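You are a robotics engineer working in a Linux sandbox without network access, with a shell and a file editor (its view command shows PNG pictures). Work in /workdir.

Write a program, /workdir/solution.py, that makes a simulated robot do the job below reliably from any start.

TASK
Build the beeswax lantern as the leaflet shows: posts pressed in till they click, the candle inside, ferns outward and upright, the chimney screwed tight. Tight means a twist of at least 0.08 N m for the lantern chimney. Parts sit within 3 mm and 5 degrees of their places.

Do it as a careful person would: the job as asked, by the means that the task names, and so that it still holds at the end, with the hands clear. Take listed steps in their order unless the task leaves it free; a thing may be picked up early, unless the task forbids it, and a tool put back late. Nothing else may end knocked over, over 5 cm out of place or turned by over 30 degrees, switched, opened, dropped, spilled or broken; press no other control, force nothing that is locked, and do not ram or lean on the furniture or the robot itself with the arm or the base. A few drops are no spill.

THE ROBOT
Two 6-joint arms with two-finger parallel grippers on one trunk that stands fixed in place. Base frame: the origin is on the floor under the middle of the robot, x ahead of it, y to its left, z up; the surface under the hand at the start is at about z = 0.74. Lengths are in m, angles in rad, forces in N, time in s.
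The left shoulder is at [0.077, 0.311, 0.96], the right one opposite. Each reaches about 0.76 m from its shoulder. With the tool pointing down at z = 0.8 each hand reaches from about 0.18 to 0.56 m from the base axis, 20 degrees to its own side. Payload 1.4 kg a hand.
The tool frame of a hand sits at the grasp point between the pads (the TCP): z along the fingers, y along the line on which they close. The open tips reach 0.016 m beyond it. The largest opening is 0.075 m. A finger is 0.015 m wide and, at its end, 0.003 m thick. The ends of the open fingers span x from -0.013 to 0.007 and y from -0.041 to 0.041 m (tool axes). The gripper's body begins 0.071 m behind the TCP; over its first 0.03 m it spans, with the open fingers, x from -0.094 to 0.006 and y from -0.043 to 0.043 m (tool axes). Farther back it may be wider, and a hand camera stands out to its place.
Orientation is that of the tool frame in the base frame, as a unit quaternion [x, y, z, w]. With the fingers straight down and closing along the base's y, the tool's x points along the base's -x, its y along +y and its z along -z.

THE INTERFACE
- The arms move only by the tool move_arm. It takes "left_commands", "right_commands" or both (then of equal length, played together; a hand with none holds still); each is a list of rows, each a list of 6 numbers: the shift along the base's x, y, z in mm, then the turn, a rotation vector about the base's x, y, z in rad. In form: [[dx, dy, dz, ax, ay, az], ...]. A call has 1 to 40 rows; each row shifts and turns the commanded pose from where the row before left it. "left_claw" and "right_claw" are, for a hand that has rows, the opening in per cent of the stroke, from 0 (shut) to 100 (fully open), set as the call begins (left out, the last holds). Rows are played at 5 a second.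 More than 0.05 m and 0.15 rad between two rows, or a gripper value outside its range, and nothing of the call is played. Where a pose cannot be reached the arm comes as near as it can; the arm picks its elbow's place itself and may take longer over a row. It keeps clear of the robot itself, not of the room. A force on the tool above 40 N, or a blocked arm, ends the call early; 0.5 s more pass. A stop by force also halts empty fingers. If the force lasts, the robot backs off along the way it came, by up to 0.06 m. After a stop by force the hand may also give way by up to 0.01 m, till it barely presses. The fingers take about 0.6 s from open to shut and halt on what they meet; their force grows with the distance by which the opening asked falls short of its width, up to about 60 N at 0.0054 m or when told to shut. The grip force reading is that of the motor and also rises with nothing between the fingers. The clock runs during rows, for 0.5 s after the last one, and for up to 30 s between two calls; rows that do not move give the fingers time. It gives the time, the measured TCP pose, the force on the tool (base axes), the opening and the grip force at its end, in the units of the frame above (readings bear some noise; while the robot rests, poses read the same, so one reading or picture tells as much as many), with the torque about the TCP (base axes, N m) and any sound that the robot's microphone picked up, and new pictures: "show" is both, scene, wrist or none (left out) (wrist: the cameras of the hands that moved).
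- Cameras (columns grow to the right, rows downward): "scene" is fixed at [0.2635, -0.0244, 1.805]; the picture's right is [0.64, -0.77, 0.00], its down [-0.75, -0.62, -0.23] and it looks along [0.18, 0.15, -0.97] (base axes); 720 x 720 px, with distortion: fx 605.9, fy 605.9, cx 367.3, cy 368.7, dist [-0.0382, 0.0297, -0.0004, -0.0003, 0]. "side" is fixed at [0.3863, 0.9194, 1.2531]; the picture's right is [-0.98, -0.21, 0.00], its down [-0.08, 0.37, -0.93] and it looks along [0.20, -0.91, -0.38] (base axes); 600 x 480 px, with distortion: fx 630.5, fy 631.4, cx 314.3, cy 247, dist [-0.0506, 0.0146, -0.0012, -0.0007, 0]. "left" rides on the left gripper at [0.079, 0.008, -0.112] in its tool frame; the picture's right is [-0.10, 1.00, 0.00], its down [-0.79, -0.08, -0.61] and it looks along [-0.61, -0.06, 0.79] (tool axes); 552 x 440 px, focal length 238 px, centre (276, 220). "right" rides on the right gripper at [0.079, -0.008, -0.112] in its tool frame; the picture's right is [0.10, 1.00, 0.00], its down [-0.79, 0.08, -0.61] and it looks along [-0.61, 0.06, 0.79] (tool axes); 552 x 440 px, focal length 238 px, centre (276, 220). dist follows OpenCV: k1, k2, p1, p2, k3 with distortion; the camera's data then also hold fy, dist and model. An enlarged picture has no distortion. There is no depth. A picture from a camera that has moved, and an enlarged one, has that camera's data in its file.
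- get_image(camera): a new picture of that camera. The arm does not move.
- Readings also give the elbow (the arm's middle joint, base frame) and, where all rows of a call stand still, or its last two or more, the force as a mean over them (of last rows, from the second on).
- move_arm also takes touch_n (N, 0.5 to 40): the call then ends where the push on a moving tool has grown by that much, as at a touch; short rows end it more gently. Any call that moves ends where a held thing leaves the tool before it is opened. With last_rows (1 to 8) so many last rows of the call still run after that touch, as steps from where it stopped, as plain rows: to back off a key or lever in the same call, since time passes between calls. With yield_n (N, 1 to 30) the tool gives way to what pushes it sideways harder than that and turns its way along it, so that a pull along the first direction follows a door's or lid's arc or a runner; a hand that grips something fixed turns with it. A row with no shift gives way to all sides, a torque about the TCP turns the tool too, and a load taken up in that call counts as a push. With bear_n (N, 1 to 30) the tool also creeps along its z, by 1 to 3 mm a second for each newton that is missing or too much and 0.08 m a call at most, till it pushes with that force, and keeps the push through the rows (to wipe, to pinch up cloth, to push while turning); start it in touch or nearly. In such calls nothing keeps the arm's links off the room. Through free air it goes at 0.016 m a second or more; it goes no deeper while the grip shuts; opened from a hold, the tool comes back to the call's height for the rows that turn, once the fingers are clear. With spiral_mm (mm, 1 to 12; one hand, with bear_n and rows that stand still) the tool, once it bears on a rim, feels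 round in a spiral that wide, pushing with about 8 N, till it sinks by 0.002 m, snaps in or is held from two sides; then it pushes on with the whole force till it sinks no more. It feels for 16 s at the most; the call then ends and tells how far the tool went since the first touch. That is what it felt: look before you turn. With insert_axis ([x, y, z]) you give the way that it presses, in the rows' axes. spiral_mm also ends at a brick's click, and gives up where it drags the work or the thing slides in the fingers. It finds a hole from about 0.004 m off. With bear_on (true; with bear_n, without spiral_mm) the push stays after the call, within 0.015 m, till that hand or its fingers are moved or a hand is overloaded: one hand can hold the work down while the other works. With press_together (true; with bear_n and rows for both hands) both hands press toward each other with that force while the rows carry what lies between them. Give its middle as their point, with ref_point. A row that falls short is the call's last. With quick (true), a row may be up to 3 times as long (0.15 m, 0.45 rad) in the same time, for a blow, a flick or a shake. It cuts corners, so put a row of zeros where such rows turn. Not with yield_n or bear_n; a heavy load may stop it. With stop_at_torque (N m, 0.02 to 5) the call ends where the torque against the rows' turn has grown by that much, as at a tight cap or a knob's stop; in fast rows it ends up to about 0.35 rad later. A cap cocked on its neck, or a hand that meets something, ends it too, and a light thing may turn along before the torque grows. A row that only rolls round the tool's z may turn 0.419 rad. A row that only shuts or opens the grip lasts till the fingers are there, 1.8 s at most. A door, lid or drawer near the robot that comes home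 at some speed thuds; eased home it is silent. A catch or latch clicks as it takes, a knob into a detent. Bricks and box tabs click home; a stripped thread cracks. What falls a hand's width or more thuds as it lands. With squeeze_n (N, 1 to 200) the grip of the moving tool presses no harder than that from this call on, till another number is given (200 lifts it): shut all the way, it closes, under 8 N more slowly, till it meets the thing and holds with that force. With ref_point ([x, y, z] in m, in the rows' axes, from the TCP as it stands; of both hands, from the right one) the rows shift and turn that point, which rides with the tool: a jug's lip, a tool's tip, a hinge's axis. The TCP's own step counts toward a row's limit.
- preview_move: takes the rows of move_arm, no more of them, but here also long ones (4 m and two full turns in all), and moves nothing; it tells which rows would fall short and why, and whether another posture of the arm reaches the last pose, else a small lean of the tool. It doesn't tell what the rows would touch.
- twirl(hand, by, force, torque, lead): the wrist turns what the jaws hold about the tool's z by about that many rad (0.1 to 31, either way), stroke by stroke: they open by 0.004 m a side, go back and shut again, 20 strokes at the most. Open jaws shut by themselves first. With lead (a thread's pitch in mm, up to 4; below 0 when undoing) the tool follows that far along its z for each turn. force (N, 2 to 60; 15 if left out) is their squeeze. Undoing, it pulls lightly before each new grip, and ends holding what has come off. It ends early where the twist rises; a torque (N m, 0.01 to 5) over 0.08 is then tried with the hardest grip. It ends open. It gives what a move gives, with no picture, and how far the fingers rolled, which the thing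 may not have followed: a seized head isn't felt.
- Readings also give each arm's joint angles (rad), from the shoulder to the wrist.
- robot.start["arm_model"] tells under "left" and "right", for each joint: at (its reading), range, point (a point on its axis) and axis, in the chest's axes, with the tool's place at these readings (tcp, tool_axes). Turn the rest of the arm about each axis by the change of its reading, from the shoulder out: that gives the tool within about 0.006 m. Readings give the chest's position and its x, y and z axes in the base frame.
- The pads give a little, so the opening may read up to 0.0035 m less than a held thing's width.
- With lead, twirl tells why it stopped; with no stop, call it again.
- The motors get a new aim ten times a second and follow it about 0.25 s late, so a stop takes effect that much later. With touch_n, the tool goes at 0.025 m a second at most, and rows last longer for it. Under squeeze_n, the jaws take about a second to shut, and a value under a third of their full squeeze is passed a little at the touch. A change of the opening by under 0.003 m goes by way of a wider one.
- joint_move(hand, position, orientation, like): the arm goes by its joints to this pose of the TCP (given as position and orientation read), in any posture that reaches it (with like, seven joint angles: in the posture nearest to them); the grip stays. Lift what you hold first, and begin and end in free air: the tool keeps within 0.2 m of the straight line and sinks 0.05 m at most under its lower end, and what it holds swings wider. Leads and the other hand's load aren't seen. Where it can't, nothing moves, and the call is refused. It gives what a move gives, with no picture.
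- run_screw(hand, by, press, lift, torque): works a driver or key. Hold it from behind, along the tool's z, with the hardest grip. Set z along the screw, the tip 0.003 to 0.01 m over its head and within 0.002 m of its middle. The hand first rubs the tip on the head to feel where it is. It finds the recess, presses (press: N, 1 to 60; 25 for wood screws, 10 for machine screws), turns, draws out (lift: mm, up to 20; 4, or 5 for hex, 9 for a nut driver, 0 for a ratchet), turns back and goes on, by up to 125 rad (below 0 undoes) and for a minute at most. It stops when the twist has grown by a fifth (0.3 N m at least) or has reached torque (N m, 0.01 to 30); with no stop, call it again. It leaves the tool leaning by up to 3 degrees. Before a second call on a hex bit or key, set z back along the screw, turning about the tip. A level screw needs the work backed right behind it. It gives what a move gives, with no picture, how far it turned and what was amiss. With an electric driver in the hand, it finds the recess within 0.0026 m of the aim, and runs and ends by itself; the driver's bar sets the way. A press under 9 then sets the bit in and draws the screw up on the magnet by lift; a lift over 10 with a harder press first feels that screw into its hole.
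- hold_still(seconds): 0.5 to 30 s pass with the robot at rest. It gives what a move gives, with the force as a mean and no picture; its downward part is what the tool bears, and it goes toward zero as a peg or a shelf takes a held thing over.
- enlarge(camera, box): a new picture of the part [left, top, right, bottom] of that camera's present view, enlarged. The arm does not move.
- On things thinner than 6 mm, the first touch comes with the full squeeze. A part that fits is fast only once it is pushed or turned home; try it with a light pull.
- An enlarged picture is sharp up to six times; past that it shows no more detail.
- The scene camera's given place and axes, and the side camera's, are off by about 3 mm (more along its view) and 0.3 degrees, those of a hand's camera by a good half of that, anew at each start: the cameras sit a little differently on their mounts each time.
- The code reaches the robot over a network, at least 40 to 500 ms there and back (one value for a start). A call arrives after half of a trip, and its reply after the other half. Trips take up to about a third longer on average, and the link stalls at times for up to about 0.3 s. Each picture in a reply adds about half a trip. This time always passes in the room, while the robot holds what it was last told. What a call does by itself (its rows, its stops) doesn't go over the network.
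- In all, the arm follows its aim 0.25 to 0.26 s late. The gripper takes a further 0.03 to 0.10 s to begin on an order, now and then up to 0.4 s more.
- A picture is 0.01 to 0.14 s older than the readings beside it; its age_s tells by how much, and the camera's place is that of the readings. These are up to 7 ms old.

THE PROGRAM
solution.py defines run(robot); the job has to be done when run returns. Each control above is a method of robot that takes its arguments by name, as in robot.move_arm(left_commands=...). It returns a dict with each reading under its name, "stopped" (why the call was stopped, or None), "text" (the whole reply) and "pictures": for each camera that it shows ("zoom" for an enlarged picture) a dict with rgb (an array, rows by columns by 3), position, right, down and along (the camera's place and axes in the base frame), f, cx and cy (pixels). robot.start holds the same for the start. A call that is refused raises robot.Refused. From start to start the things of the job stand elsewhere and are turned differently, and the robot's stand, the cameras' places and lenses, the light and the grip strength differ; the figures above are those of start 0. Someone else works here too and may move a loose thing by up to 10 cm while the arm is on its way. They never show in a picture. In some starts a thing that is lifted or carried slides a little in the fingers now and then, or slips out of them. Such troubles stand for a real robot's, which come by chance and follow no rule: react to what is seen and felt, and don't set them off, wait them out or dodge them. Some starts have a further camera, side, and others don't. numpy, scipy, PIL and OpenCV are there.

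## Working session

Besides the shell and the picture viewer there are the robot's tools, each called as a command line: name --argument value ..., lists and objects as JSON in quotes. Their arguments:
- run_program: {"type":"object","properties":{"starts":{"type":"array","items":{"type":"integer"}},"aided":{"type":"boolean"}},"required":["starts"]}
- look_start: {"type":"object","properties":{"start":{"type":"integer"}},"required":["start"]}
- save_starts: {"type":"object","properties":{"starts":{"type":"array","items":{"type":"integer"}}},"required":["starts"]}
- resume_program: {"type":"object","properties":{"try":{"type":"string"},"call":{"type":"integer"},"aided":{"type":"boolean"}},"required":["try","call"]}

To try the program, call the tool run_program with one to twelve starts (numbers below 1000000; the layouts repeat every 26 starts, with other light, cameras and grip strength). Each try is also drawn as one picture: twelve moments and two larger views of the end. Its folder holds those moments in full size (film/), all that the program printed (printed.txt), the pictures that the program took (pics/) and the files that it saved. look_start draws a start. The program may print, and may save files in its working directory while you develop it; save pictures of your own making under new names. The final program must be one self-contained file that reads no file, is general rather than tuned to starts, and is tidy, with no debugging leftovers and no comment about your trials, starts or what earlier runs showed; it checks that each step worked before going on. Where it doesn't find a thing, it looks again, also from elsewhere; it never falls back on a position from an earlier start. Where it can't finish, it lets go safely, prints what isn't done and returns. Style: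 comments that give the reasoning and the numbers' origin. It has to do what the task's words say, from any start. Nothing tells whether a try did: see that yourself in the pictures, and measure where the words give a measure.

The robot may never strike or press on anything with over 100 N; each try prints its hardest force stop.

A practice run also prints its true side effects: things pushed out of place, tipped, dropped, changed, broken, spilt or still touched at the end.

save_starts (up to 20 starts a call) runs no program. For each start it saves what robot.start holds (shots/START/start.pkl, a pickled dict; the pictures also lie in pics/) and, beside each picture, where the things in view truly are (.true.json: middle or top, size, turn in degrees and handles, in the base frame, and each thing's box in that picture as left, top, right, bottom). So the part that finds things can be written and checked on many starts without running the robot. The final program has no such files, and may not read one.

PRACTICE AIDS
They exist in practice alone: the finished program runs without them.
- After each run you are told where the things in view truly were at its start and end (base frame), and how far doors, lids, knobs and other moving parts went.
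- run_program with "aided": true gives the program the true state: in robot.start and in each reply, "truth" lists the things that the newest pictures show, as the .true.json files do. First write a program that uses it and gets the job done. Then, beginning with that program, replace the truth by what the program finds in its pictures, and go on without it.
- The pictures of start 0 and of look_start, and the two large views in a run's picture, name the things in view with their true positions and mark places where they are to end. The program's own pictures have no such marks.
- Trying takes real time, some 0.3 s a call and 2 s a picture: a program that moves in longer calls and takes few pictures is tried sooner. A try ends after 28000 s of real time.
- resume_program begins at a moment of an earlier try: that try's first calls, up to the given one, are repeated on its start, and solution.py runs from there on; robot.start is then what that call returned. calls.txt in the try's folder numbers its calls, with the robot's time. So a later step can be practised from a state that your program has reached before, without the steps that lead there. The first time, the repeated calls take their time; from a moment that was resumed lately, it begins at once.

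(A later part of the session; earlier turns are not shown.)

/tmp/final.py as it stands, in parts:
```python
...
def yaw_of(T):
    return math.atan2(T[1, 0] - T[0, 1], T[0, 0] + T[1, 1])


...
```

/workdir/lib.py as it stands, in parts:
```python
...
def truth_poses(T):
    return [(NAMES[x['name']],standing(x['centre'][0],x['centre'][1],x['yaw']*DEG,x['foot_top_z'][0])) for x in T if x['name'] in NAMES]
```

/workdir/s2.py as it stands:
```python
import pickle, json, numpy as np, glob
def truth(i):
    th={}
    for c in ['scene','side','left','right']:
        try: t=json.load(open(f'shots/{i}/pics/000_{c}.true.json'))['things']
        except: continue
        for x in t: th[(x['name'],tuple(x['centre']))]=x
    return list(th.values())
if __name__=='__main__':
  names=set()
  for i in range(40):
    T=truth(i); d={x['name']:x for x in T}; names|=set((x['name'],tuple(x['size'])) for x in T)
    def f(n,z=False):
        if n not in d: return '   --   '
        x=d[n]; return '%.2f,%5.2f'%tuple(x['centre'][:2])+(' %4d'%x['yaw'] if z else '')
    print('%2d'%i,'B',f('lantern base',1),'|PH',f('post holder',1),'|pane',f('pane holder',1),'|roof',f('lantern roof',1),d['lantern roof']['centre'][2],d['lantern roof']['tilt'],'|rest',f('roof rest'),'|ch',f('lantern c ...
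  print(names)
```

```bash
cd /workdir && sed -n 270,520p src/70_work.py
```

```text
        held = thing.parent in self.hands
        for hand, grip in [(thing.parent, thing.parent.grip)] if held else itertools.product(self.hands, grips):
            if grip.cost >= best[0]:
                continue
            skin, heights = gripper_skin(grip.opening), (max(grip.dip, grip.rise), 0)
            pick = (0.0, np.eye(4)) if held else cheapest(
                (self.strain(hand, thing.world() @ turn @ grip.tool, heights, skin, obstacles), turn) for turn in symmetry)
            if pick[0] + grip.cost < best[0]:
                skin = gripper_skin(grip.release)
                place = cheapest((self.strain(hand, seat.world() @ grip.tool, (height, 0), skin, obstacles) + seat.cost, seat)
                                 for seat in seats)
                best = cheapest([best, (pick[0] + place[0] + grip.cost, hand, grip, pick[1], place[-1])])
        return best

    def reach_for(self, hand, thing, grip):
        """Brings the open fingers round a thing, looking from afar and from close by."""
        def grasp(height, aside=0.0):
            return up(thing.world() @ grip.tool @ shift(y=aside), height)

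        self.park(self.other(hand))
        self.travel(hand, grasp(grip.dip + 0.01) @ shift(z=-0.03), claw=grip.opening)
        self.look(hand, thing)
        hand.glide(grasp(grip.dip))
        self.look(hand, thing)
        # The camera's mount is 1.5 mm in doubt; a fingertip that has to enter a slot may land beside it.
        for aside in (0, 0.0013, -0.0013, 0.0026, -0.0026):
            hand.steer(hand, grasp(grip.dip, aside), GRASP_TOLERANCE, tries=6)
            hand.glide(grasp(0, aside), step=0.004)
            if hand.T[2, 3] < grasp(0.006)[2, 3]:
                hand.steer(hand, grasp(0, aside), GRASP_TOLERANCE, tries=4)
                return
            hand.glide(grasp(grip.dip, aside))
        raise Trouble("the fingers do not get round the %s" % thing.kind)

    def pinch(self, hand, thing, grip, squeeze=200):
        hand.wait(6, claw=0.0, squeeze_n=squeeze)
        # The pads give by up to 3.5 mm.
        if not max(0.0015, grip.width - 0.0045) < hand.opening < grip.width + 0.004:
            self.let_go(hand, grip)
            raise Trouble("the fingers missed the %s" % thing.kind)

    def take(self, hand, thing, grip):
        self.reach_for(hand, thing, grip)
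        self.pinch(hand, thing, grip)
        hand.hold(thing, grip)
        # The fingers bring it to their middle.
        thing.T = shift(y=-(thing.T @ grip.tool)[1, 3]) @ thing.T
        hand.glide(up(hand.T, grip.rise), step=0.004)

    def let_go(self, hand, grip, rise=True):
        """Takes the strain off, opens and rises."""
        hand.play([hand.q] * 2)
        hand.release()
        hand.wait(3, claw=grip.release)
        if rise:
            hand.glide(up(hand.T, grip.dip + 0.004), step=0.005)

    def free_spots(self, thing, keep_clear=()):
        """Places on the table where a thing may wait, within easy reach of a hand."""
        obstacles = Obstacles(self.apart_from(thing, *self.all("trunk")) + list(keep_clear), table=False)
        radius, here = abs(thing.shape.points[:, :2]).max(), thing.world()[:3, 3]
        grid = np.array(list(itertools.product(np.arange(max(self.front_edge + radius + 0.03, 0.26), 0.65, 0.02),
                                               np.arange(-0.44, 0.45, 0.02), [TABLE + 0.01])))
        room = obstacles.distances(grid, 0.2) - radius * 1.2
        spots = []
        for name in SIDE:
            costs = (((norm(grid - shoulder(name), axis=1) - 0.5) / 0.1) ** 2 + norm(grid - here, axis=1)
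                     + np.maximum(0, 1 - room / 0.06) ** 2 * 2 + np.where(room < 0.02, np.inf, 0))
            for _ in range(8):
                k = costs.argmin()
                spots += [Seat(standing(*grid[k, :2], bearing(name, grid[k]) + turn), None, costs[k]) for turn in (0, -0.5, 0.5)]
                costs[norm(grid - grid[k], axis=1) < 0.05] = np.inf
        return spots

    def set_aside(self, thing, grips, keep_clear=()):
        """Carries a thing to a free spot from which it is easy to take."""
        cost, *plan = self.choose(thing, grips, self.free_spots(thing, keep_clear), 0.03)
        if cost == np.inf:
            raise Trouble("the %s is out of reach" % thing.kind)
        hand, grip, turn, spot = plan
        if not hand.held:
            thing.T = thing.T @ turn
            self.take(hand, thing, grip)
        self.travel(hand, up(spot.T, 0.03) @ inverse(thing.T))
        # The soft arm takes up the 6 mm by which it aims too low.
        self.lower(hand, spot, 0.004, 0.004)
        self.lower(hand, spot, -0.006)
        self.let_go(hand, grip)
        thing.T, thing.doubt = standing(*thing.T[:2, 3], yaw_of(thing.T)), surveyed(thing)

    def fetch(self, thing, grips, seats, height):
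        """Takes a thing so that it can go to one of the seats; one that is too far for that is first brought nearer."""
        cost, *plan = self.choose(thing, grips, seats, height)
        if cost > AWKWARD and thing.kind in CUES:
            self.set_aside(thing, grips)
            cost, *plan = self.choose(thing, grips, seats, height)
        if cost == np.inf:
            raise Trouble("the %s can't be brought to its place" % thing.kind)
        hand, grip, turn, seat = plan
        if not hand.held:
            thing.T = thing.T @ turn
            self.take(hand, thing, grip)
        return hand, seat

    def hold_for(self, thing, grips, goal):
        """The easiest hold by which an empty hand can slide a thing to a pose: its cost, the hand and the grip."""
        obstacles = Obstacles([other for other in self.things if other is not thing], table=False)
        best = (np.inf,)
        for hand, grip in itertools.product(self.hands, grips):
            cost, skin = np.inf if hand.held else grip.cost, gripper_skin(grip.width)
            for part in (0, 1, 0.5):
                if cost < best[0]:
                    cost += self.strain(hand, between(thing.T, goal, part) @ grip.tool, (grip.dip, 0), skin, obstacles)
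            best = cheapest([best, (cost, hand, grip)])
        return best

    def drag(self, thing, grips, goal, force, down, pinched=True):
        """Slides a thing over the table toward a pose, against about `force` N of friction.

        The fingertips press it `down` and pinch it, or else take it along by friction alone.
        Where no one hold serves all the way, it goes a part of it.
        """
        for goal in [between(thing.T, goal, part) for part in (1, 0.6, 0.3)]:
            cost, *plan = self.hold_for(thing, grips, goal)
            if cost < np.inf:
                break
        else:
            raise Trouble("the %s can't be drawn nearer" % thing.kind)
        hand, grip = plan
        self.reach_for(hand, thing, grip)
        hand.play([hand.yielding(hand.q, DOWN * down, hand.T[:3, 3])] * 2)
        if pinched:
            self.pinch(hand, thing, grip)
        level = thing.T[2, 3]
        hand.hold(thing, grip)
        for _ in range(4):
            now = thing.world()
            way, turn = goal[:2, 3] - now[:2, 3], wrap(yaw_of(goal) - yaw_of(now))
            if norm(way) < 0.008 and abs(turn) < 5 * DEG:
                break
            count = max(3, math.ceil(max(norm(way) / 0.005, abs(turn) / 0.035)))
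            # The friction, at a mean radius of 0.053 m, is shared between sliding and turning.
            drive = np.append(way, 0.053 * turn) / math.hypot(norm(way), 0.053 * turn) * force
            path = []
            for k in range(count + 1):
                T = standing(*now[:2, 3] + way * k / count, yaw_of(now) + turn * k / count, level)
                push = drive * min(1, (k + 1) / 4)
                path.append(hand.yielding(hand.joints_for(T @ inverse(thing.T))[0], (push[0], push[1], -down), T[:3, 3],
                                          UPRIGHT * 0.053 * push[2]))
            hand.play(path + path[-1:])
            force *= 1.2
        self.let_go(hand, grip)
        thing.T, thing.doubt = standing(*thing.T[:2, 3], yaw_of(thing.T), level), NUDGED
        self.withdraw(hand)
        self.look(hand, thing)

    def sight(self, hand, seat, mouth):
        """Measures the held part in the hand, and the hand over the seat."""
        part, root = hand.held, seat.lineage()[-1]
        half = abs(part.shape.points[:, :2]).max(0) + 0.008
        region = apply(seat.world(), [(*(half * corner), mouth + z) for corner in CORNERS for z in (-0.012, 0.025)])
        eyes = [eye for eye in (self.lookout, hand) if eye]
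        views = {eye: [eye.view(), eye.view(region, 140)] for eye in eyes}
        everything, spread = sum(views.values(), []), between_pads(part)
        joint = Fit(everything, self.family(root) + [part], self.screens(),
                    {part: spread, root: root.doubt, **{eye: eye.spread() for eye in eyes}})
        for eye in eyes:
            fit = Fit(views[eye], self.family(root), self.screens(), {eye: eye.spread(), root: root.doubt}).locate(eye)
            if fit.support()[0] < FOUND:
                joint.undo()
                raise Trouble("the %s is not where it was" % root.kind)
        fit = Fit(views[hand], [part], self.screens(), {part: spread}).locate(part)
        if self.lookout:
            # The hand's own camera has fixed it across the pads; the lookout sees it along them.
            fit = Fit(everything, [part], self.screens(), {part: between_pads(part, 0.0002)}).locate(part)
        if fit.support()[0] < FOUND:
            joint.undo()
            raise Trouble("the %s has moved in the fingers" % part.kind)
        joint.refine((0.001, 0.0007))
        for eye in eyes:
            eye.learn(joint)
        root.doubt = RESTING

    def insert(self, hand, seat, mouth, tolerance, clear):
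        """Brings the held part over its seat, whose mouth is `mouth` up, and pecks till it sinks in.

        The joints land up to a millimetre off at random, so the first pecks all aim
        at the measured place; later ones feel round it.
        """
        part, entrance = hand.held, up(seat.world(), mouth)
        self.travel(hand, up(entrance, clear) @ inverse(part.T))
        lowered = Body("hand", seat.world() @ inverse(part.T), shape=hand.shape)
        screens = self.apart_from(part) + [hand, arm_body(hand), lowered, arm_body(hand, hand.joints_for(lowered.T)[0])]
        eye, foot = self.other(hand), part.shape.points[part.shape.points[:, 2] < 0.02][::2]
        self.lookout = eye if self.vantage(eye, entrance, apply(up(entrance, 0.005), foot), None, screens, 0.75) else None
        self.sight(hand, seat, mouth)
        self.lower(hand, seat, mouth + 0.012, 0.006)
        around = [(0, 0)] * 4 + [(2, 0), (-2, 0), (0, 1.5), (0, -1.5), (0, 0), (0, 0), (3.5, 0), (-3.5, 0), (0, 2.5), (0, -2.5)]
        rim = 0.0
        for attempt, offset in enumerate(around):
            def aim(z):
                return up(seat.world(), mouth + z) @ shift(*np.multiply(offset, tolerance[:2]))

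            if attempt % 2 == 0 or abs(rim) > 0.0018:
                hand.steer(part, aim(0.005 + max(rim, 0)), np.multiply(tolerance, 2), tries=4)
                self.sight(hand, seat, mouth)
            hand.steer(part, aim(0.002), tolerance, tries=6)
            hand.steer(part, aim(-0.005), tolerance, tries=1)
            rim = self.above(hand, seat) - mouth
            if hand.clicked or rim < -min(0.0025, mouth / 2) and self.sink(hand, seat):
                return
        raise Trouble("the %s does not go in" % part.kind)

    def sink(self, hand, seat):
        """Lowers a part that has entered in growing steps, as long as it follows; else lifts it back."""
        entered, step = self.above(hand, seat), 0.006
        while self.above(hand, seat) > 0.004:
            aim = max(0.001, self.above(hand, seat) - step)
            self.lower(hand, seat, aim, 0.003)
            if not hand.clicked and (self.above(hand, seat) > aim + 0.003 or lean_of(hand.held.world()) > 0.05):
                self.lower(hand, seat, entered + 0.008, 0.004)
                return False
            step = min(0.022, step * 1.6)
        return True

    def above(self, hand, seat):
        """How high the held part is above its seat."""
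        return (inverse(seat.world()) @ hand.held.world())[2, 3]

    def lower(self, hand, seat, height, step=0.002):
        hand.glide(up(seat.world(), height) @ inverse(hand.held.T), step=step)

    def press(self, hand, seat, newtons):
        """Presses the held part down on its seat, or pulls at it if `newtons` is below 0."""
        q = hand.joints_for(up(seat.world(), self.above(hand, seat)) @ inverse(hand.held.T))[0]
        hand.play([hand.yielding(q, DOWN * newtons, hand.T[:3, 3])] * 3)

    def gauge(self, eyes, part, seat):
        """How high a part stands above its seat, as these hands' cameras see it; infinite if it isn't there."""
        root = seat.lineage()[-1]
        views = [view for eye in eyes for view in (eye.view(), eye.view(corners_of(part)))]
        free = {root: RESTING, part: (0.0005, 0.0005, 0.003, 0.01, 0.01, 0.01), **{eye: eye.spread() for eye in eyes}}
        fit = Fit(views, self.family(root), self.screens(), free).locate(part)
        # The level edges have to be there too: an empty groove's upright ones look like a pane's.
        if min(fit.support([part])[0], fit.support([part], level=True)[0] + 0.1) < FOUND:
            fit.undo()
            return np.inf
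        return (inverse(seat.T) @ part.T)[2, 3]
```

```bash
cd /workdir && cat src/80_job.py; cat aid.py
```

```text
# ---------------------------------------------------------------------------
# The job
# ---------------------------------------------------------------------------
POSTS_TOP = BASE_HEIGHT - TENON + POST_TOP      # above the base's underside
CHIMNEY_HOME = POSTS_TOP + RING_TOP - 0.007     # its drum, 7 mm up, then lies on the roof's ring
THREAD = 0.004                                  # how much higher it stands before it is turned


def base_grips():
    """One fingertip stands on the floor of the candle's well, the other past the edge."""
    width = BASE_HALF - WELL_MOUTH
    return [Grip(turn @ tool_at((0, side * (WELL_MOUTH + width / 2), BASE_HEIGHT - WELL_DEPTH + 0.001), tilt, pad=(0.002, 0, FINGER_TIP)),
                 width, width + 0.014, 0.016, 0, abs(tilt - 12) / 40)
            for tilt in (12, 0, 24, 36, 48) for side in (-1, 1) for turn in turns(4)]


def wall_grips():
    """On either end wall of the pane holder, 17 mm thick, with one fingertip in the empty slot behind it."""
    return [Grip(tool_at((0, end * 0.073, 0.022), tilt, heading, (-0.003, 0, 0.011)), 0.017, 0.023, 0.016, 0, tilt / 60)
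            for end in (-1, 1) for tilt in (0, 15) for heading in (0, 180)]


def top_grips():
    """Both fingertips on the roof, 0.04 m short of its middle."""
    return [Grip(pose(rot_z(heading * DEG)) @ tool_at((-0.04, 0, ROOF_THICK), tilt, pad=(0.003, 0, FINGER_TIP)),
                 0.05, 0.05, 0.015, 0, tilt / 60) for tilt in (30, 40, 46, 52) for heading in range(0, 360, 15)]


def post_grips():
    # At 13 degrees of tilt the push runs through the soft wrist joints and does not bend them.
    return [Grip(tool_at((0, 0, POST_TOP - 0.014), tilt), 2 * POST_HALF, 0.032, 0.044, 0.028, abs(tilt - 13) / 30)
            for tilt in (13, 22, 0, 32, 42)]


def candle_grips():
    near = [Grip(tool_at((0, 0, CANDLE_HEIGHT - 0.006), tilt, pad=(-0.003, 0, 0.008)), 2 * CANDLE_RADIUS, 0.058, 0.02, 0.02,
                 abs(tilt - 18) / 60) for tilt in (18, 10, 26, 34)]
    far = [Grip(tool_at((0, 0, 0.04), tilt, pad=(-0.003, 0, ahead)), 2 * CANDLE_RADIUS, 0.062, 0.018, 0.012, AWKWARD + tilt / 20)
           for tilt, ahead in ((42, 0.01), (50, 0.01), (56, 0.012), (61, 0.014), (65, 0.018), (66, 0.022))]
    return near + far


def pane_grips():
    leans = (10, -0.006), (0, -0.012), (20, 0), (-12, -0.02), (32, 0), (-25, -0.025), (45, -0.015)
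    return [Grip(tool_at((along * math.cos(heading * DEG), 0, PANE_HEIGHT - 0.016), tilt, heading), PANE_THICK, 0.02, 0.038, 0.032,
                 abs(tilt - 10) / 50 + abs(along) * 10) for tilt, along in leans for heading in (0, 180)]


def roof_grips():
    """One finger goes into the ring, the other past the edge."""
    width = ROOF_HALF - RING_INNER
    grips = []
    for tilt, side in itertools.product((15, 5, 25, 35, 45), (-1, 1)):
        height = 0.002 + 0.006 * (math.cos(tilt * DEG) + math.sin(tilt * DEG))
        tool = tool_at((0, side * (RING_INNER + width / 2), height), tilt, pad=(-0.003, 0, 0.01))
        grips.append(Grip(tool, width + 0.001, width + 0.014, 0.018, 0.025, abs(tilt - 15) / 60))
    return grips


def chimney_grips():
    near = [Grip(tool_at((0, 0, 0.017), tilt, pad=(-0.003, 0, 0.01)), 2 * CHIMNEY_RADIUS, 0.066, 0.038, 0.02, abs(tilt - 10) / 60)
            for tilt in (0, 10, 20, 30, 40)]
    far = [Grip(tool_at((0, 0, 0.018), tilt, pad=(-0.003, 0, ahead)), 2 * CHIMNEY_RADIUS, 0.068, 0.024, 0.012, AWKWARD + tilt / 20)
           for tilt, ahead in ((47, 0.01), (53, 0.013), (57, 0.018), (59, 0.023))]
    return near + far


GRIPS = {"base": base_grips(), "post": post_grips(), "candle": candle_grips(), "pane": pane_grips(),
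         "roof": roof_grips(), "chimney": chimney_grips()}


class Job(Handling):
    def __init__(self, robot):
        super().__init__(robot)
        # Till they are found, the things are thought of as standing under the robot, facing it.
        for kind in CUES:
            thing = Body(kind, standing(0, 0, -90 * DEG, TABLE + 0.006 * (kind == "roof")))
            thing.doubt = surveyed(thing)
            self.things.append(thing)
        for kind, floor in (("post", 0.008), ("pane", 0.006)):
            holder, = self.all(kind + " holder")
            self.things += [Body(kind, shift(*np.multiply(PITCH[holder.kind], k)) @ shift(z=floor), holder) for k in (-1.5, -0.5, 0.5, 1.5)]
        self.base, = self.all("base")
        self.mounted = []
        self.rack_home = None

    def look_round(self):
        self.survey()
        for hand in self.hands:
            self.inspect(hand, self.base)
            self.park(hand)

    def unmounted(self, kind):
        """The parts of a kind that are still to be mounted; one that is in a hand already comes alone."""
        parts = [part for part in self.all(kind) if part not in self.mounted]
        return [part for part in parts if part.parent in self.hands] or parts

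    def vacant(self, kind, T):
        """The places that quarter turns of the base bring T to, as far as no part has taken them."""
        taken = [part.T[:2, 3] for part in self.mounted if part.kind == kind]
        return [turn @ T for turn in turns(4) if all(norm((turn @ T)[:2, 3] - p) > 0.01 for p in taken)]

    def site(self):
        """The best pose for the base, its outlines on the way there, and the small things that stand in them.

        Screwing needs the fingers straight down, which they are only within about 0.43 m
        of a shoulder. With a corner toward the hand that sets the panes, that hand turns
        by 45 degrees for each of them.
        """
        setter, poster = (self.nearest_hand(self.all(kind)[0]).name for kind in ("pane holder", "post holder"))
        small = [thing for thing in self.things if thing.kind in ("candle", "chimney", "roof")]
        fixed = Obstacles(self.apart_from(self.base, *small), table=False)
        each = [Obstacles([thing], table=False) for thing in small]
        skin, options = self.base.shape.skin(0.02), []
        xs = np.arange(max(0.29, self.front_edge + 0.09), 0.45, 0.015)
        for x, y, skew in itertools.product(xs, np.arange(-0.21, 0.22, 0.015), (-12, 0, 12)):
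            turn = wrap(bearing(setter, (x, y)) + (45 + skew) * DEG - yaw_of(self.base.T), np.pi / 2)
            cost = (((norm(shoulder(setter)[:2] - (x, y)) - 0.35) / 0.04) ** 2 + (skew / 20) ** 2
                    + max(0, (norm(shoulder(poster)[:2] - (x, y)) - 0.42) / 0.08) ** 2)
            options.append((cost, standing(x, y, yaw_of(self.base.T) + turn)))
        best = (np.inf,)
        for cost, T in sorted(options, key=lambda option: option[0]):
            if cost > best[0]:
                break
            way = [between(self.base.T, T, part) for part in np.linspace(0.2, 1, 9)]
            swept = np.vstack([apply(P, skin) for P in way])
            # The drag strays by up to 0.015 m; round the site the fingers need 0.03 m.
            room = [min(o.distances(swept).min() - 0.015, o.clearance(T, skin) - 0.03) for o in [fixed] + each]
            in_way = [thing for thing, spare in zip(small, room[1:]) if spare < 0]
            best = cheapest([best, (cost + (min(room[0], 0) / 0.004) ** 2 + 2 * len(in_way), T, way, in_way)])
        return best[1:]

    def bring_base(self):
        """Draws the base to where both hands can work on it; it is too heavy to lift."""
        for _ in range(5):
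            goal, way, in_way = self.site()
            distance, angle = gap(self.base.T, goal)
            if distance < 0.025 and angle < 10 * DEG and not in_way:
                return
            if in_way:
                self.set_aside(in_way[0], GRIPS[in_way[0].kind], [Body("base", T) for T in way])
            else:
                self.drag(self.base, GRIPS["base"], goal, force=7.0, down=2.0)
        raise Trouble("the base does not come to its site")

    def mount(self, part, seats, mouth, tolerance, forces, clear=0.028):
        """Carries a part to a seat and presses it home with growing force; a post has to click."""
        hand, seat = self.fetch(part, GRIPS[part.kind], seats, mouth + clear)
        self.insert(hand, seat, mouth, tolerance, clear)
        for newtons in forces:
            if not hand.clicked:
                self.press(hand, seat, newtons)
        if part.kind == "post" and not hand.clicked:
            # The click may have gone unheard; a post that has not taken comes out at this pull.
            self.press(hand, seat, -5)
        if not hand.clicked and self.above(hand, seat) > 0.003:
            raise Trouble("the %s does not go home" % part.kind)
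        self.let_go(hand, hand.grip)
        part.T, part.parent = seat.T, seat.parent
        if self.gauge([eye for eye in (self.lookout, hand) if eye], part, seat) > 0.002 and not hand.clicked:
            self.park(hand)
            self.inspect(self.other(hand), self.base)
            if self.gauge([self.other(hand)], part, seat) > 0.002:
                part.attach(None)
                part.doubt = NUDGED
                raise Trouble("the %s is not in its place" % part.kind)
        self.mounted.append(part)

    def mount_post(self):
        if not self.mounted:
            self.bring_base()       # someone may have moved it since
        post = self.unmounted("post")[0]
        near = shoulder(self.nearest_hand(post).name)
        # The farthest socket comes first, so that no post stands between the hand and its work.
        socket = max(self.vacant("post", shift(SOCKET_AT, SOCKET_AT, BASE_HEIGHT - TENON)),
                     key=lambda T: norm((self.base.T @ T)[:3, 3] - near))
        seats = [Seat(socket @ turn, self.base) for turn in turns(4)]
        self.mount(post, seats, TENON, (0.0006, 0.0006, 0.0015, 0.012, 0.012, 0.02), (4, 7, 10, 14, 18))

    def mount_candle(self):
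        seats = [Seat(turn @ shift(z=BASE_HEIGHT - WELL_DEPTH), self.base) for turn in turns(8)]
        self.mount(self.all("candle")[0], seats, WELL_DEPTH, (0.0006, 0.0006, 0.0015, 0.015, 0.015, 0.05), (3,), clear=0.08)

    def pairing(self):
        """The best pairing of panes and sides, the nearest pane first, each with the cost of its way."""
        panes, sides = self.unmounted("pane"), [Seat(T, self.base) for T in self.vacant("pane", shift(0, -SOCKET_AT, BASE_HEIGHT))]
        costs = np.array([[self.choose(pane, GRIPS["pane"], [side], PANE_HEIGHT + 0.03)[0] for side in sides] for pane in panes])
        order = min(itertools.permutations(range(len(sides)), len(panes)),
                    key=lambda order: np.square(np.minimum(costs[range(len(panes)), order], 99)).sum())
        return [(row[k], pane, sides[k]) for row, pane, k in zip(costs, panes, order)]

    def slide_rack(self, goal):
        rack, = self.all("pane holder")
        self.drag(rack, wall_grips(), goal, force=1.5, down=0.5)

    def bring_rack(self):
        """Draws the pane holder nearer and turns its end to the hand, as little as brings all panes within reach."""
        rack, = self.all("pane holder")
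        start, name, options = rack.T, self.nearest_hand(rack).name, []
        for x, y, share in itertools.product(np.arange(0, -0.17, -0.02), np.arange(-0.16, 0.17, 0.04), (0, 0.5, 1)):
            place = start[:2, 3] + (x, y)
            turn = share * wrap(bearing(name, place) - yaw_of(start) - np.pi / 2, np.pi)
            # The hand takes a pane with its wrist in the pane's plane; that is easy only up to here.
            if norm(place - shoulder(name)[:2]) < 0.47 and place[0] > self.front_edge + 0.11:
                options.append((10 * math.hypot(x, y) + abs(turn), standing(*place, yaw_of(start) + turn)))
        obstacles, skin, best = Obstacles(self.apart_from(rack), table=False), rack.shape.skin(0.02), (np.inf,)
        for cost, T in sorted(options, key=lambda option: option[0]):
            if cost < best[0] and min(obstacles.clearance(between(start, T, part), skin) for part in (0.3, 0.6, 1)) > 0.02:
                cost += self.hold_for(rack, wall_grips(), T)[0] / 3
                if cost < best[0]:
                    rack.T = T
                    best = cheapest([best, (cost + max(pair[0] for pair in self.pairing()), T)])
                    rack.T = start
        if len(best) == 1:
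            raise Trouble("the panes are out of reach")
        if self.rack_home is None:
            self.rack_home = start
        self.slide_rack(best[1])

    def return_rack(self):
        rack, = self.all("pane holder")
        for _ in range(4):
            if self.rack_home is None or max(np.divide(gap(rack.T, self.rack_home), (0.025, 15 * DEG))) < 1:
                return
            self.slide_rack(self.rack_home)
        raise Trouble("the pane holder does not go back to its place")

    def mount_pane(self):
        cost, pane, side = self.pairing()[0]
        if cost > AWKWARD:
            self.bring_rack()
            cost, pane, side = self.pairing()[0]
        self.mount(pane, [side], POSTS_TOP - BASE_HEIGHT, (0.0006, 0.0004, 0.0012, 0.025, 0.014, 0.006), (3,))

    def mount_roof(self):
        seats = [Seat(turn @ shift(z=POSTS_TOP), self.base) for turn in turns(4)]
        roof, = self.all("roof")
        for _ in range(3):
            if self.choose(roof, GRIPS["roof"], seats, 0.04)[0] > AWKWARD and roof.parent is None:
                nearer = unit(shoulder(self.nearest_hand(roof).name) - roof.T[:3, 3]) * (0.045, 0.045, 0)
                self.drag(roof, top_grips(), shift(*nearer) @ roof.T, force=4.0, down=8.0, pinched=False)
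        self.mount(roof, seats, PIN_TOP - POST_TOP, (0.0008, 0.0008, 0.0012, 0.015, 0.015, 0.01), (3, 6))

    def mount_chimney(self):
        seats = [Seat(turn @ shift(z=CHIMNEY_HOME + THREAD), self.base) for turn in turns(12)]
        self.mount(self.all("chimney")[0], seats, 0.003, (0.0006, 0.0006, 0.0012, 0.012, 0.012, 0.05), (2,))

    def screw(self):
        """Turns the chimney clockwise, stroke by stroke, till it is tight."""
        chimney, = self.all("chimney")
        hand, grip = self.nearest_hand(self.base), GRIPS["chimney"][0]
        ahead = bearing(hand.name, self.base.T[:3, 3])

        def grasp(angle):
            return standing(*self.base.T[:2, 3], ahead + angle, chimney.world()[2, 3]) @ grip.tool

        chimney.T = inverse(self.base.T) @ grasp(0) @ inverse(grip.tool)
        self.reach_for(hand, chimney, grip)
        angle, tight = 0.0, False
        for _ in range(12):
            hand.follow([hand.joints_for(grasp(a))[0] for a in np.linspace(angle, 0.9, 14)])
            hand.steer(hand, grasp(0.9), (0.0007, 0.0007, 0.001, 0.01, 0.01, 0.05))
            # With this squeeze the pads slip at about 0.4 N m, before the lantern turns on the table.
            self.pinch(hand, chimney, grip, squeeze=10)
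            angle, twist = 0.9, 0.0
            while angle > -0.9 and not tight:
                step = 0.2 if twist < 0.11 else 0.03
                hand.follow([hand.yielding(hand.joints_for(grasp(a))[0], DOWN * 1.5, hand.T[:3, 3])
                             for a in np.linspace(angle, angle - step, 4)[1:]])
                angle, twist = angle - step, hand.reply[hand.name + "_torque"][2]
                # The joints' friction adds up to 0.1 N m to the reading.
                tight = twist > 0.27
            self.let_go(hand, grip, rise=tight)
            if tight:
                break
        self.inspect(self.other(hand), chimney)
        if not tight or self.gauge([self.other(hand)], chimney, Seat(shift(z=CHIMNEY_HOME), self.base)) > 0.0015:
            raise Trouble("the chimney is not tight")

    def attempt(self, step):
        """Does a step; after any trouble it draws back, looks at the whole table and tries anew."""
        for failures in range(5):
            try:
                if failures:
                    for hand in self.hands:
                        self.withdraw(hand)
                    self.survey()
                return step()
            except Trouble as trouble:
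                last = trouble
        raise last

    def steps(self):
        return ([self.look_round, self.bring_base] + [self.mount_post] * 4 + [self.mount_candle] + [self.mount_pane] * 4
                + [self.return_rack, self.mount_roof, self.mount_chimney, self.screw])

    def clear_hands(self):
        """Sets down what a hand still holds and takes both hands away."""
        for hand in self.hands:
            with contextlib.suppress(Trouble):
                self.withdraw(hand)
                if hand.held:
                    self.set_aside(hand.held, [hand.grip])
        for hand in self.hands:
            with contextlib.suppress(Trouble):
                self.park(hand)
                if hand.held:
                    self.lower(hand, Seat(standing(*hand.held.world()[:2, 3], yaw_of(hand.held.world())), None), 0, 0.006)
                    self.let_go(hand, hand.grip)


def run(robot):
    job = Job(robot)
    steps = job.steps()
    try:
        while steps:
            job.attempt(steps[0])
            steps.pop(0)
        print("The lantern is built.")
    except Trouble as trouble:
        print("Not done:", ", ".join(step.__name__.replace("_", " ") for step in steps), "-", trouble)
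    job.clear_hands()
"""Development only: world from the truth, logging, drawing of fits, checkpoints."""
import sys; sys.path.insert(0,'/workdir')
from lib import *
import lib,re,functools,traceback,s2
CWD=os.getcwd()
def start_number():
    return int(re.search(r'start(\d+)',CWD).group(1))
def truth_now():
    os.chdir('/workdir'); T=s2.truth(start_number()%26); os.chdir(CWD); return T
def world_from_truth(bench,T):
    d=dict(truth_poses(T)); th=bench.things
    for n in ('base','post holder','pane holder','roof','candle','chimney'):
        if n in d: th.append(Body(n,d[n]))
    for k in range(4):
        th.append(Body('post',shift((k-1.5)*0.048,0,0.008),bench.all('post holder')[0]))
        th.append(Body('pane',shift(0,(k-1.5)*0.04,0.006),bench.all('pane holder')[0]))
def extra(r): return [l for l in r['text'].split('\n') if not any(l.startswith(k) for k in('left_','right_','chest','t:','stops so far','left joints','right joints'))]
def rep(h,tag=''):
    print('  '*DEPTH[0]+'#%d'%h.robot.n,h.name[0],tag,(h.T[:3,3]*1000).round(1),'lag',((h.q-h.aim())*1000).round().astype(int),'F',h.force,'w',h.opening,h.reply[h.name+'_grip_force'],extra(h.reply) or '',flush=True)
COUNT=[0]; DEPTH=[0]; OPT=dict(draw=True,dump=True,mute=0)
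def _hand_state(s): return {k:v for k,v in s.__dict__.items() if k not in('robot','reply')}
Hand.__getstate__=_hand_state
def _view_state(s): return dict(s.__dict__,maps={},image=s.image.round().clip(0,255).astype(np.uint8))
def _view_set(s,d): s.__dict__.update(d,image=d['image'].astype(np.float32))
View.__getstate__=_view_state; View.__setstate__=_view_set
def draw(fit,tag='',scale=1.6):
    COUNT[0]+=1
    if OPT['draw']: sheet([overlay(v,fit,scale) for v in fit.views],'fit%03d.jpg'%COUNT[0],2)
    if OPT['dump']: pickle.dump(fit,open('fit%03d.pkl'%COUNT[0],'wb'))
    kinds={}
    for b in fit.bodies: kinds.setdefault(b.kind,[]).append(b)
    print('  '*DEPTH[0]+'fit',COUNT[0],tag,' '.join('%s %.2f/%d'%(k,*fit.support(v)) for k,v in kinds.items()),'|',' '.join('%s %s'%(getattr(f,'kind','f'),(fit.change(f)*1000).round(1).tolist()) for f in fit.frames if abs(fit.change(f)).max()>0.0003),flush=True)
def off(a,b): return (step_of(inverse(b)@a)*1000).round(1)
INFIT=[0]
def _wrapfit(name):
    f=getattr(Fit,name)
    @functools.wraps(f)
    def g(s,*a,**k):
        INFIT[0]+=1
        try: r=f(s,*a,**k)
        finally: INFIT[0]-=1
        if not INFIT[0] and TRACE[0] and not OPT['mute']: draw(s,name)
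        return r
    setattr(Fit,name,g)
TRACE=[False]
def _short(a):
    if isinstance(a,Hand): return a.name
    if isinstance(a,Body): return a.kind
    if isinstance(a,Grip): return 'grip(tilt %.0f)'%(np.degrees(np.arctan2(a.tool[2,0]*-1,-a.tool[2,2])))
    if isinstance(a,(float,int,str,bool)): return str(round(a,4) if isinstance(a,float) else a)
    if isinstance(a,np.ndarray) and a.shape==(4,4): return str((a[:3,3]*1000).round().astype(int))
    if isinstance(a,tuple): return '('+','.join(map(_short,a))+')'
    return '.'
def _wrapstep(cls,name):
    f=getattr(cls,name)
    @functools.wraps(f)
    def g(s,*a,**k):
        print('  '*DEPTH[0]+'> %s(%s) #%d'%(name,','.join(map(_short,a)),s.robot.n),flush=True); DEPTH[0]+=1
        try:
            r=f(s,*a,**k)
            if r is not None: print('  '*DEPTH[0]+'=',_short(r))
            if name in('press','sight') and a[0].held: print('  '*DEPTH[0]+'off',off(a[0].held.world(),a[1].world()))
            return r
        except Trouble as e:
            print('  '*DEPTH[0]+'!! TROUBLE',e,flush=True); raise
        finally: DEPTH[0]-=1
    setattr(cls,name,g)
def trace():
    TRACE[0]=True; sys.stdout=open('out.txt','w')
    _wrapfit('refine'); _wrapfit('locate')
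    quiet={'other','all','family','screens','obstacles','strain','above','seats','park','apart_from','limbs','skin','nearest_hand','overviews','unmounted','vacant','steps','free_spots','choose','lower','pairing','site','hold_for'}|set(getattr(lib,'QUIET',()))
    for cls in Job.__mro__[:-1]:
        for name,f in list(cls.__dict__.items()):
            if callable(f) and not name.startswith('_') and name not in quiet: _wrapstep(cls,name)
    find=Chart.find; match=Chart.match
    def fi(s,t,*a):
        OPT['mute']+=1; r=find(s,t,*a); OPT['mute']-=1; print('  '*DEPTH[0]+'FIND',t.kind,round(r,2),_short(t.T),round(yaw_of(t.T)/DEG),flush=True); return r
    def ma(s,t,*a):
        OPT['mute']+=1; r=match(s,t,*a); OPT['mute']-=1
        if not OPT['mute'] and r[0]: print('  '*DEPTH[0]+'MATCH',t.kind,round(r[0],2),_short(t.T),round(yaw_of(t.T)/DEG),flush=True)
        return r
    Chart.find=fi; Chart.match=ma
    play=Hand.play; steer=Hand.steer; ins=[0]
    def p(s,*a,**k):
        r=play(s,*a,**k)
        if not ins[0] or extra(s.reply): rep(s,'claw %.3f'%k['claw'] if k.get('claw') is not None else '')
        return r
    def st(s,frame,goal,*a,**k):
        n=s.robot.n; ins[0]+=1
        try: r=steer(s,frame,goal,*a,**k)
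        finally: ins[0]-=1
        if s.robot.n>n: print('  '*DEPTH[0]+'steer',r,s.robot.n-n,off(frame.world(),goal))
        return r
    Hand.play=p; Hand.steer=st
def checkpoint(job,name):
    h=job.hands[0]; h.wait(1)
    pickle.dump({k:v for k,v in job.__dict__.items() if k!='robot'},open('state_%s.pkl'%name,'wb')); print('CHECKPOINT',name,job.robot.n,time.strftime('%H:%M:%S'),flush=True)
def restore(robot,path):
    job=Job.__new__(Job); job.__dict__.update(pickle.load(open('/workdir/runs/'+path,'rb'))); job.robot=robot; job.__dict__.setdefault('lookout',None)
    for h in job.hands:
        h.robot=robot; h.note(robot.start); h.__dict__.setdefault('misplaced',[]); h.regain_command()
    if not job.all('trunk'): job.things.append(Body('trunk',np.eye(4)))
    for t in job.things:
        if t.kind in SHAPES: t.shape=SHAPES[t.kind]
    return job
def devrun(robot,state=None):
    r=Log(robot)
    j=restore(r,state) if state else Job(r)
    try:
        for k,step in enumerate(j.steps()):
            if k<getattr(j,'at',0): continue
            j.at=k
            if k: checkpoint(j,str(k))
            j.attempt(step)
        print('ALL DONE'); print('ALL DONE',r.n,file=sys.__stdout__)
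    except Trouble as t: print('GAVE UP',t); print('GAVE UP',step.__name__,t,file=sys.__stdout__)
    except Exception: traceback.print_exc(file=sys.stdout); sys.stdout.flush(); raise
    j.clear_hands()
    sys.stdout.flush()
```

```bash
cd /workdir && cat t25.py; cat t28.py; cat lib.py; cat seg.sh peek.sh; ls runs | tail -20; python3 - <<'E'
import s2,numpy as np
from lib import *
for i in range(26):
    T=s2.truth(i); d=dict(truth_poses(T))
    print(i,' '.join('%s(%d,%d,%d)'%(k[:6],d[k][0,3]*1000,d[k][1,3]*1000,np.degrees(yaw_of(d[k]))) for k in ('base','post holder','pane holder','roof','candle','chimney') if k in d))
E
```

```text
"""offline feasibility"""
from aid import *
import sys
class Fake:
    class Refused(Exception): pass
    def joint_move(s,**k): raise s.Refused()
    def __init__(s,i): s.start=pickle.load(open('/workdir/shots/%d/start.pkl'%i,'rb')); s.n=0
def job(i):
    j=Job(Fake(i)); d={}
    for k in (i%26+26,i%26):
        for x in s2.truth(k): d[NAMES.get(x['name'],x['name'])]=x
    for t in j.things:
        if t.kind in CUES and t.kind in d:
            x=d[t.kind]; t.T=standing(*x['centre'][:2],x['yaw']*DEG,x['centre'][2]-x['size'][2]/2)
    p=j.robot.start['pictures']['scene']; c=Chart(View(p,Frame(camera_pose(p)))); j.front_edge=c.front_edge(); j.things.append(Body('leaflet',c.leaflet()))
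    return j
def tilt(g): return np.degrees(np.arccos(-g.tool[2,2]))
def say(r): return 'inf' if r[0]==np.inf else '%.1f%s%d'%(r[0],r[1].name[0],round(tilt(r[2])))
EYE=os.environ.get('EYE')
if __name__=='__main__':
  for i in map(int,sys.argv[1:]):
    t0=time.time(); j=job(i); out='%2d '%i
    goal,way,inway=j.site(); out+='site %.2f %.2f %s|'%(*goal[:2,3],[t.kind for t in inway] or '')
    for t in inway:
        r=j.choose(t,GRIPS[t.kind],j.free_spots(t,[Body('base',T) for T in way]),0.03); out+=' aside '+say(r)
        if len(r)>1: t.T=r[4].T
    out+=' drag '+'/'.join(say(j.hold_for(j.base,GRIPS['base'],between(j.base.T,goal,p))) for p in (1,.6,.3))
    j.base.T=goal
    def mount(part,seats,mouth,tol,forces,clear=0.028):
        global out
        r=j.choose(part,GRIPS[part.kind],seats,mouth+clear); out+=' '+say(r)
        if r[0]>AWKWARD and part.kind in CUES:
            a=j.choose(part,GRIPS[part.kind],j.free_spots(part),0.03); out+='>'+say(a)
            if len(a)>1:
                part.T=a[4].T; r=j.choose(part,GRIPS[part.kind],seats,mouth+clear); out+='>'+say(r)
        seat=r[4] if len(r)>1 else seats[0]
        if len(r)>1 and EYE:
            h=r[1]; par,T0=part.parent,part.T; part.parent,part.T,h.held=h,inverse(r[2].tool),part; h.opening=r[2].width; h.shape=gripper_shape(h.opening)
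            try: j.insert(h,seat,mouth,tol,clear)
            except StopIteration:
                e=j.lookout
                if e is None: out+='(NO EYE)'
                else: d=e.camera.world()[:3,3]-up(seat.world(),mouth)[:3,3]; out+='(%.0f %.1f)'%(norm(d)*100,abs(unit(d)@seat.world()[:3,1]))
            h.held=None
        part.T,part.parent=seat.T,j.base; j.mounted.append(part)
    def travel(h,T,claw=None): h.note_joints(h.joints_for(T)[0])
    def sight(*a): raise StopIteration
    def drag(t,grips,goal,**k):
        global out
        out+=' DRAG %.0fmm %.0fdeg '%(gap(t.T,goal)[0]*1000,gap(t.T,goal)[1]/DEG)+say(j.hold_for(t,grips,goal)); t.T=goal
    j.bring_base=lambda:None; j.travel=travel; j.sight=sight; j.drag=drag
    j.mount=mount; last=None
    for st in j.steps()[2:-1]:
        if st!=last: out+=' |'+st.__name__[6:8]
        last=st
        try: st()
        except Trouble as e: out+=' !!'+str(e)
    print(out,'%.0fs'%(time.time()-t0),flush=True)
from t25 import *
for i in range(26):
    j=job(i); r=j.all('roof')[0]; print(i,round(norm((r.T[:3,3]-shoulder('left'))[:2]),3),round(r.T[2,3],3),round(wrap(yaw_of(r.T)-bearing('left',r.T[:3,3]),np.pi/2)/DEG),end=' | ')
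print()
for roll in (0,30,60,90,110):
    out=[]
    for tilt in (40,45,50,55,60,65,70):
        R=tool_axes(0,tilt*DEG)@rot_z(roll*DEG)
        best=None
        for d in np.arange(0.6,0.85,0.002):
          for h in np.arange(-0.3,0.3,0.05):
            tip=shoulder('left')*(1,1,0)+rot_z(h)@(d,0,0)+(0,0,0.744)
            T=pose(R,tip-R@(-0.003,0,0.016)); q,sp=solve_joints('left',T)
            if ease_of(q,sp)>0.04: best=(d,apply(T,PALM_SKIN)[:,2].min()-TABLE)
        out.append('%d: %.3f %4.0f'%(tilt,best[0],best[1]*1000) if best else '-')
    print(roll,' | '.join(out))
"""Loads the parts of the program into one namespace, with drawing aids."""
import glob as _g
for _f in sorted(_g.glob('/workdir/src/*.py')): exec(compile(open(_f).read(),_f,'exec'))
from dev import Log,load,pic,sheet
import os,json,pickle,time
def overlay(view,sets,scale=2,crop=None):
    sets=getattr(sets,'sets',sets)
    im=cv2.resize(view.image.clip(0,255).astype(np.uint8)[:,:,::-1],None,fx=scale,fy=scale,interpolation=cv2.INTER_CUBIC)
    im=(255*(im/255.)**0.7).astype(np.uint8)
    for e in sets:
        if e.view is not view: continue
        e.place()
        ok=(abs(e.misses())<np.maximum(0.8,0.0004*view.f/e.depth))&(e.strength>0.3) if len(e.found)==len(e.pixels) else np.zeros(len(e.pixels),bool)
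        for p,n,o in zip(e.pixels,e.normals,ok):
            t=np.array([n[1],-n[0]])*2.5; c=p*scale-0.5
            cv2.line(im,tuple(((c-t)*16).astype(int)),tuple(((c+t)*16).astype(int)),(0,255,0) if o else (255,0,255),1,cv2.LINE_AA,4)
    if crop is not None: im=im[int(crop[1]*scale):int(crop[3]*scale),int(crop[0]*scale):int(crop[2]*scale)]
    return im
def runpics(run):
    """log entries with their pictures attached"""
    L=load(run); files=sorted(_g.glob(run+'/pics/*.png'),key=lambda f:int(os.path.basename(f).split('_')[0]))
    groups={}
    for f in files: groups.setdefault(int(os.path.basename(f).split('_')[0]),[]).append(f)
    keys=sorted(groups); k=0
    for e in L:
        if e[3]['pictures']:
            for f in groups[keys[k]]:
                c=os.path.basename(f)[:-4].split('_')[1]
                if c in e[3]['pictures']: e[3]['pictures'][c]['file']=f
            k+=1
    return L
def getpic(p):
    p=dict(p); p['rgb']=cv2.imread(p['file'])[:,:,::-1].copy(); return p
NAMES={'lantern base':'base','lantern post':'post','beeswax pane':'pane','lantern roof':'roof','votive candle':'candle','lantern chimney':'chimney','post holder':'post holder','pane holder':'pane holder'}
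def truth_poses(T):
    return [(NAMES[x['name']],standing(x['centre'][0],x['centre'][1],x['yaw']*DEG,x['foot_top_z'][0])) for x in T if x['name'] in NAMES]
#!/bin/bash
# seg.sh RUN PATTERN BEFORE [nth] [width] [after]: the lines before the nth match
n=$(grep -nE "$2" runs/$1/out.txt | sed -n "${4:-1}p" | cut -d: -f1)
sed -n "$((n>$3?n-$3:1)),$((n+${6:-0}))p" runs/$1/out.txt | sed 's/^ *//; s/  */ /g; s/\[ /[/g; s/lag \[[^]]*\] //' | cut -c1-${5:-150}
#!/bin/bash
# peek.sh RUN PATTERN : lines of a run's trace
grep -E "$2" runs/$1/out.txt | sed 's/^ *//; s/  */ /g; s/\[ /[/g' | cut -c1-${3:-150}
015_start7
016_start7
017_start7
018_start7
019_start7
020_start7
021_start7
022_start7
023_start7
024_start7
025_start7
027_start7
028_start105
028_start110
028_start117
028_start126
030_start160
030_start162
030_start163
030_start176
0 base(443,-37,44) post h(457,178,-90) pane h(472,-274,-88) roof(587,190,162) candle(748,-224,-90) chimne(589,-100,-167)
1 base(563,100,158) post h(424,360,-78) pane h(457,-233,-74) roof(734,375,162) candle(594,-47,-65) chimne(361,114,-94)
2 base(327,-80,-58) post h(359,218,-113) pane h(523,-313,-107) roof(573,241,-80) candle(585,-40,6) chimne(555,-172,159)
3 base(477,62,-127) post h(365,299,-89) pane h(435,-253,-103) roof(544,489,-166) candle(671,-282,153) chimne(570,248,-116)
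4 base(593,-6,84) post h(411,344,-95) pane h(553,-272,-63) roof(611,278,-96) candle(283,-236,-72) chimne(468,144,146)
5 base(538,111,-88) post h(321,183,-112) pane h(559,-292,-112) roof(664,380,-46) candle(561,-49,-158) chimne(417,495,32)
6 base(455,-4,76) post h(475,194,-69) pane h(476,-389,-79) roof(750,218,-156) candle(484,-188,7) chimne(591,-146,-62)
7 base(407,-50,-140) post h(367,213,-105) pane h(475,-371,-92) roof(585,275,-83) candle(489,-485,82) chimne(394,-198,166)
8 base(467,-53,-2) post h(463,222,-119) pane h(394,-314,-72) roof(722,289,-148) candle(641,-199,143) chimne(487,444,-97)
9 base(513,-6,5) post h(319,171,-129) pane h(469,-312,-110) roof(529,474,134) candle(455,125,105) chimne(226,356,-62)
10 base(395,83,50) post h(410,351,-88) pane h(519,-181,-62) roof(639,399,119) candle(591,30,141) chimne(217,140,-51)
11 base(387,74,91) post h(418,275,-121) pane h(544,-191,-59) roof(665,131,67) candle(714,-254,-55) chimne(550,449,-40)
12 base(408,-83,-29) post h(398,181,-96) pane h(498,-402,-116) roof(669,356,74) candle(580,-238,155) chimne(592,-123,-157)
13 base(438,41,79) post h(518,249,-84) pane h(536,-150,-79) roof(662,259,145) candle(746,26,-29) chimne(368,205,-177)
14 base(559,-164,161) post h(408,251,-91) pane h(448,-349,-78) roof(693,330,108) candle(475,-6,-8) chimne(533,147,152)
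15 base(475,46,-95) post h(370,331,-68) pane h(445,-275,-96) roof(560,427,-48) candle(635,-167,87) chimne(306,102,14)
16 base(489,-68,147) post h(494,175,-88) pane h(524,-396,-101) roof(683,213,-94) candle(337,-199,-50) chimne(652,85,23)
17 base(454,-11,79) post h(366,227,-73) pane h(411,-290,-81) roof(593,272,-11) candle(629,-40,173) chimne(463,188,7)
18 base(382,-55,81) post h(498,225,-82) pane h(456,-218,-74) roof(326,121,90) candle(534,43,163) chimne(703,173,-91)
19 base(486,-87,45) post h(354,229,-123) pane h(548,-319,-71) roof(572,133,97) candle(670,-52,-4) chimne(695,89,97)
20 base(605,90,-75) post h(486,310,-81) pane h(493,-210,-71) roof(674,324,0) candle(478,-46,82) chimne(754,63,41)
21 base(576,90,178) post h(385,201,-53) pane h(490,-268,-90) roof(587,416,45) candle(467,-78,45) chimne(415,392,146)
22 base(446,-15,170) post h(458,195,-71) pane h(499,-343,-58) roof(651,351,104) candle(488,-176,2) chimne(643,88,-6)
23 base(448,25,69) post h(357,288,-85) pane h(448,-289,-61) roof(545,272,-76) candle(555,-112,-155) chimne(348,438,138)
24 base(388,-23,14) post h(472,233,-100) pane h(545,-338,-106) roof(642,172,-39) candle(385,-266,110) chimne(339,126,-5)
25 base(514,-17,4) post h(422,231,-96) pane h(548,-255,-126) roof(762,193,47) candle(394,-241,-97) chimne(242,138,57)
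```

```bash
cd /workdir && python3 - <<'E'
import s2,numpy as np
from lib import *
for i in (6,25,1,8,7):
    for x in s2.truth(i):
        if 'roof' in x['name'] or 'rest' in x['name']: print(i,x)
E
python3 t28.py; ls runs/030_start162 | head; ls runs/030_start162/film
```

```text
6 {'name': 'lantern roof', 'centre': [0.75, 0.218, 0.746], 'size': [0.132, 0.132, 0.013], 'yaw': -156.0, 'tilt': 0, 'foot_top_z': [0.74, 0.753], 'box': [472, 307, 542, 341]}
25 {'name': 'lantern roof', 'centre': [0.762, 0.193, 0.746], 'size': [0.132, 0.132, 0.013], 'yaw': 47.0, 'tilt': 0, 'foot_top_z': [0.74, 0.753], 'box': [461, 302, 529, 341]}
25 {'name': 'roof rest', 'centre': [0.553, 0.255, 0.746], 'size': [0.082, 0.1, 0.012], 'yaw': -90.0, 'tilt': 0, 'foot_top_z': [0.74, 0.752], 'box': [545, 281, 552, 291]}
1 {'name': 'lantern roof', 'centre': [0.734, 0.375, 0.746], 'size': [0.132, 0.132, 0.013], 'yaw': 162.0, 'tilt': 0, 'foot_top_z': [0.74, 0.753], 'box': [494, 302, 552, 339]}
1 {'name': 'roof rest', 'centre': [0.603, 0.405, 0.746], 'size': [0.082, 0.1, 0.012], 'yaw': -90.0, 'tilt': 0, 'foot_top_z': [0.74, 0.752]}
8 {'name': 'lantern roof', 'centre': [0.722, 0.289, 0.756], 'size': [0.132, 0.132, 0.013], 'yaw': -148.0, 'tilt': 8, 'foot_top_z': [0.74, 0.772], 'box': [424, 295, 466, 331]}
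7 {'name': 'lantern roof', 'centre': [0.585, 0.275, 0.755], 'size': [0.132, 0.132, 0.013], 'yaw': -83.0, 'tilt': 6, 'foot_top_z': [0.74, 0.77], 'box': [531, 300, 552, 317]}
7 {'name': 'roof rest', 'centre': [0.515, 0.231, 0.746], 'size': [0.082, 0.1, 0.012], 'yaw': -58.0, 'tilt': 0, 'foot_top_z': [0.74, 0.752]}
0 0.538 0.74 -6 | 1 0.678 0.74 -24 | 2 0.516 0.752 17 | 3 0.52 0.74 -7 | 4 0.551 0.748 -4 | 5 0.609 0.748 36 | 6 0.695 0.74 31 | 7 0.526 0.748 10 | 8 0.662 0.75 33 | 9 0.5 0.746 24 | 10 0.587 0.752 20 | 11 0.628 0.74 -7 | 12 0.612 0.748 -21 | 13 0.603 0.748 -31 | 14 0.634 0.75 15 | 15 0.516 0.75 28 | 16 0.629 0.748 4 | 17 0.534 0.748 -8 | 18 0.321 0.74 34 | 19 0.539 0.74 25 | 20 0.614 0.748 -2 | 21 0.54 0.752 33 | 22 0.593 0.748 9 | 23 0.486 0.746 17 | 24 0.596 0.748 -27 | 25 0.71 0.74 -34 | 
0 40: 0.664   36 | 45: 0.684   23 | 50: 0.700   10 | 55: 0.716   -4 | 60: 0.730  -19 | 65: 0.742  -34 | 70: 0.750  -49
30 40: 0.670   37 | 45: 0.688   25 | 50: 0.706   12 | 55: 0.720   -1 | 60: 0.734  -16 | 65: 0.744  -31 | 70: 0.752  -45
60 40: 0.686   43 | 45: 0.702   35 | 50: 0.718   27 | 55: 0.730   18 | 60: 0.742    8 | 65: 0.750   -4 | 70: 0.758  -16
90 40: 0.702   42 | 45: 0.716   34 | 50: 0.730   26 | 55: 0.742   18 | 60: 0.750    9 | 65: 0.756    1 | 70: 0.760   -8
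110 40: 0.710   24 | 45: 0.724   14 | 50: 0.736    4 | 55: 0.746   -5 | 60: 0.754  -15 | 65: 0.760  -25 | 70: 0.762  -34
calls.txt
film
film.png
fit001.jpg
fit001.pkl
fit002.jpg
fit002.pkl
fit003.jpg
fit003.pkl
fit004.jpg
00_0s.png
01_73s.png
02_121s.png
03_186s.png
04_262s.png
05_364s.png
06_460s.png
07_648s.png
08_898s.png
09_1107s.png
10_1263s.png
11_1391s.png
```

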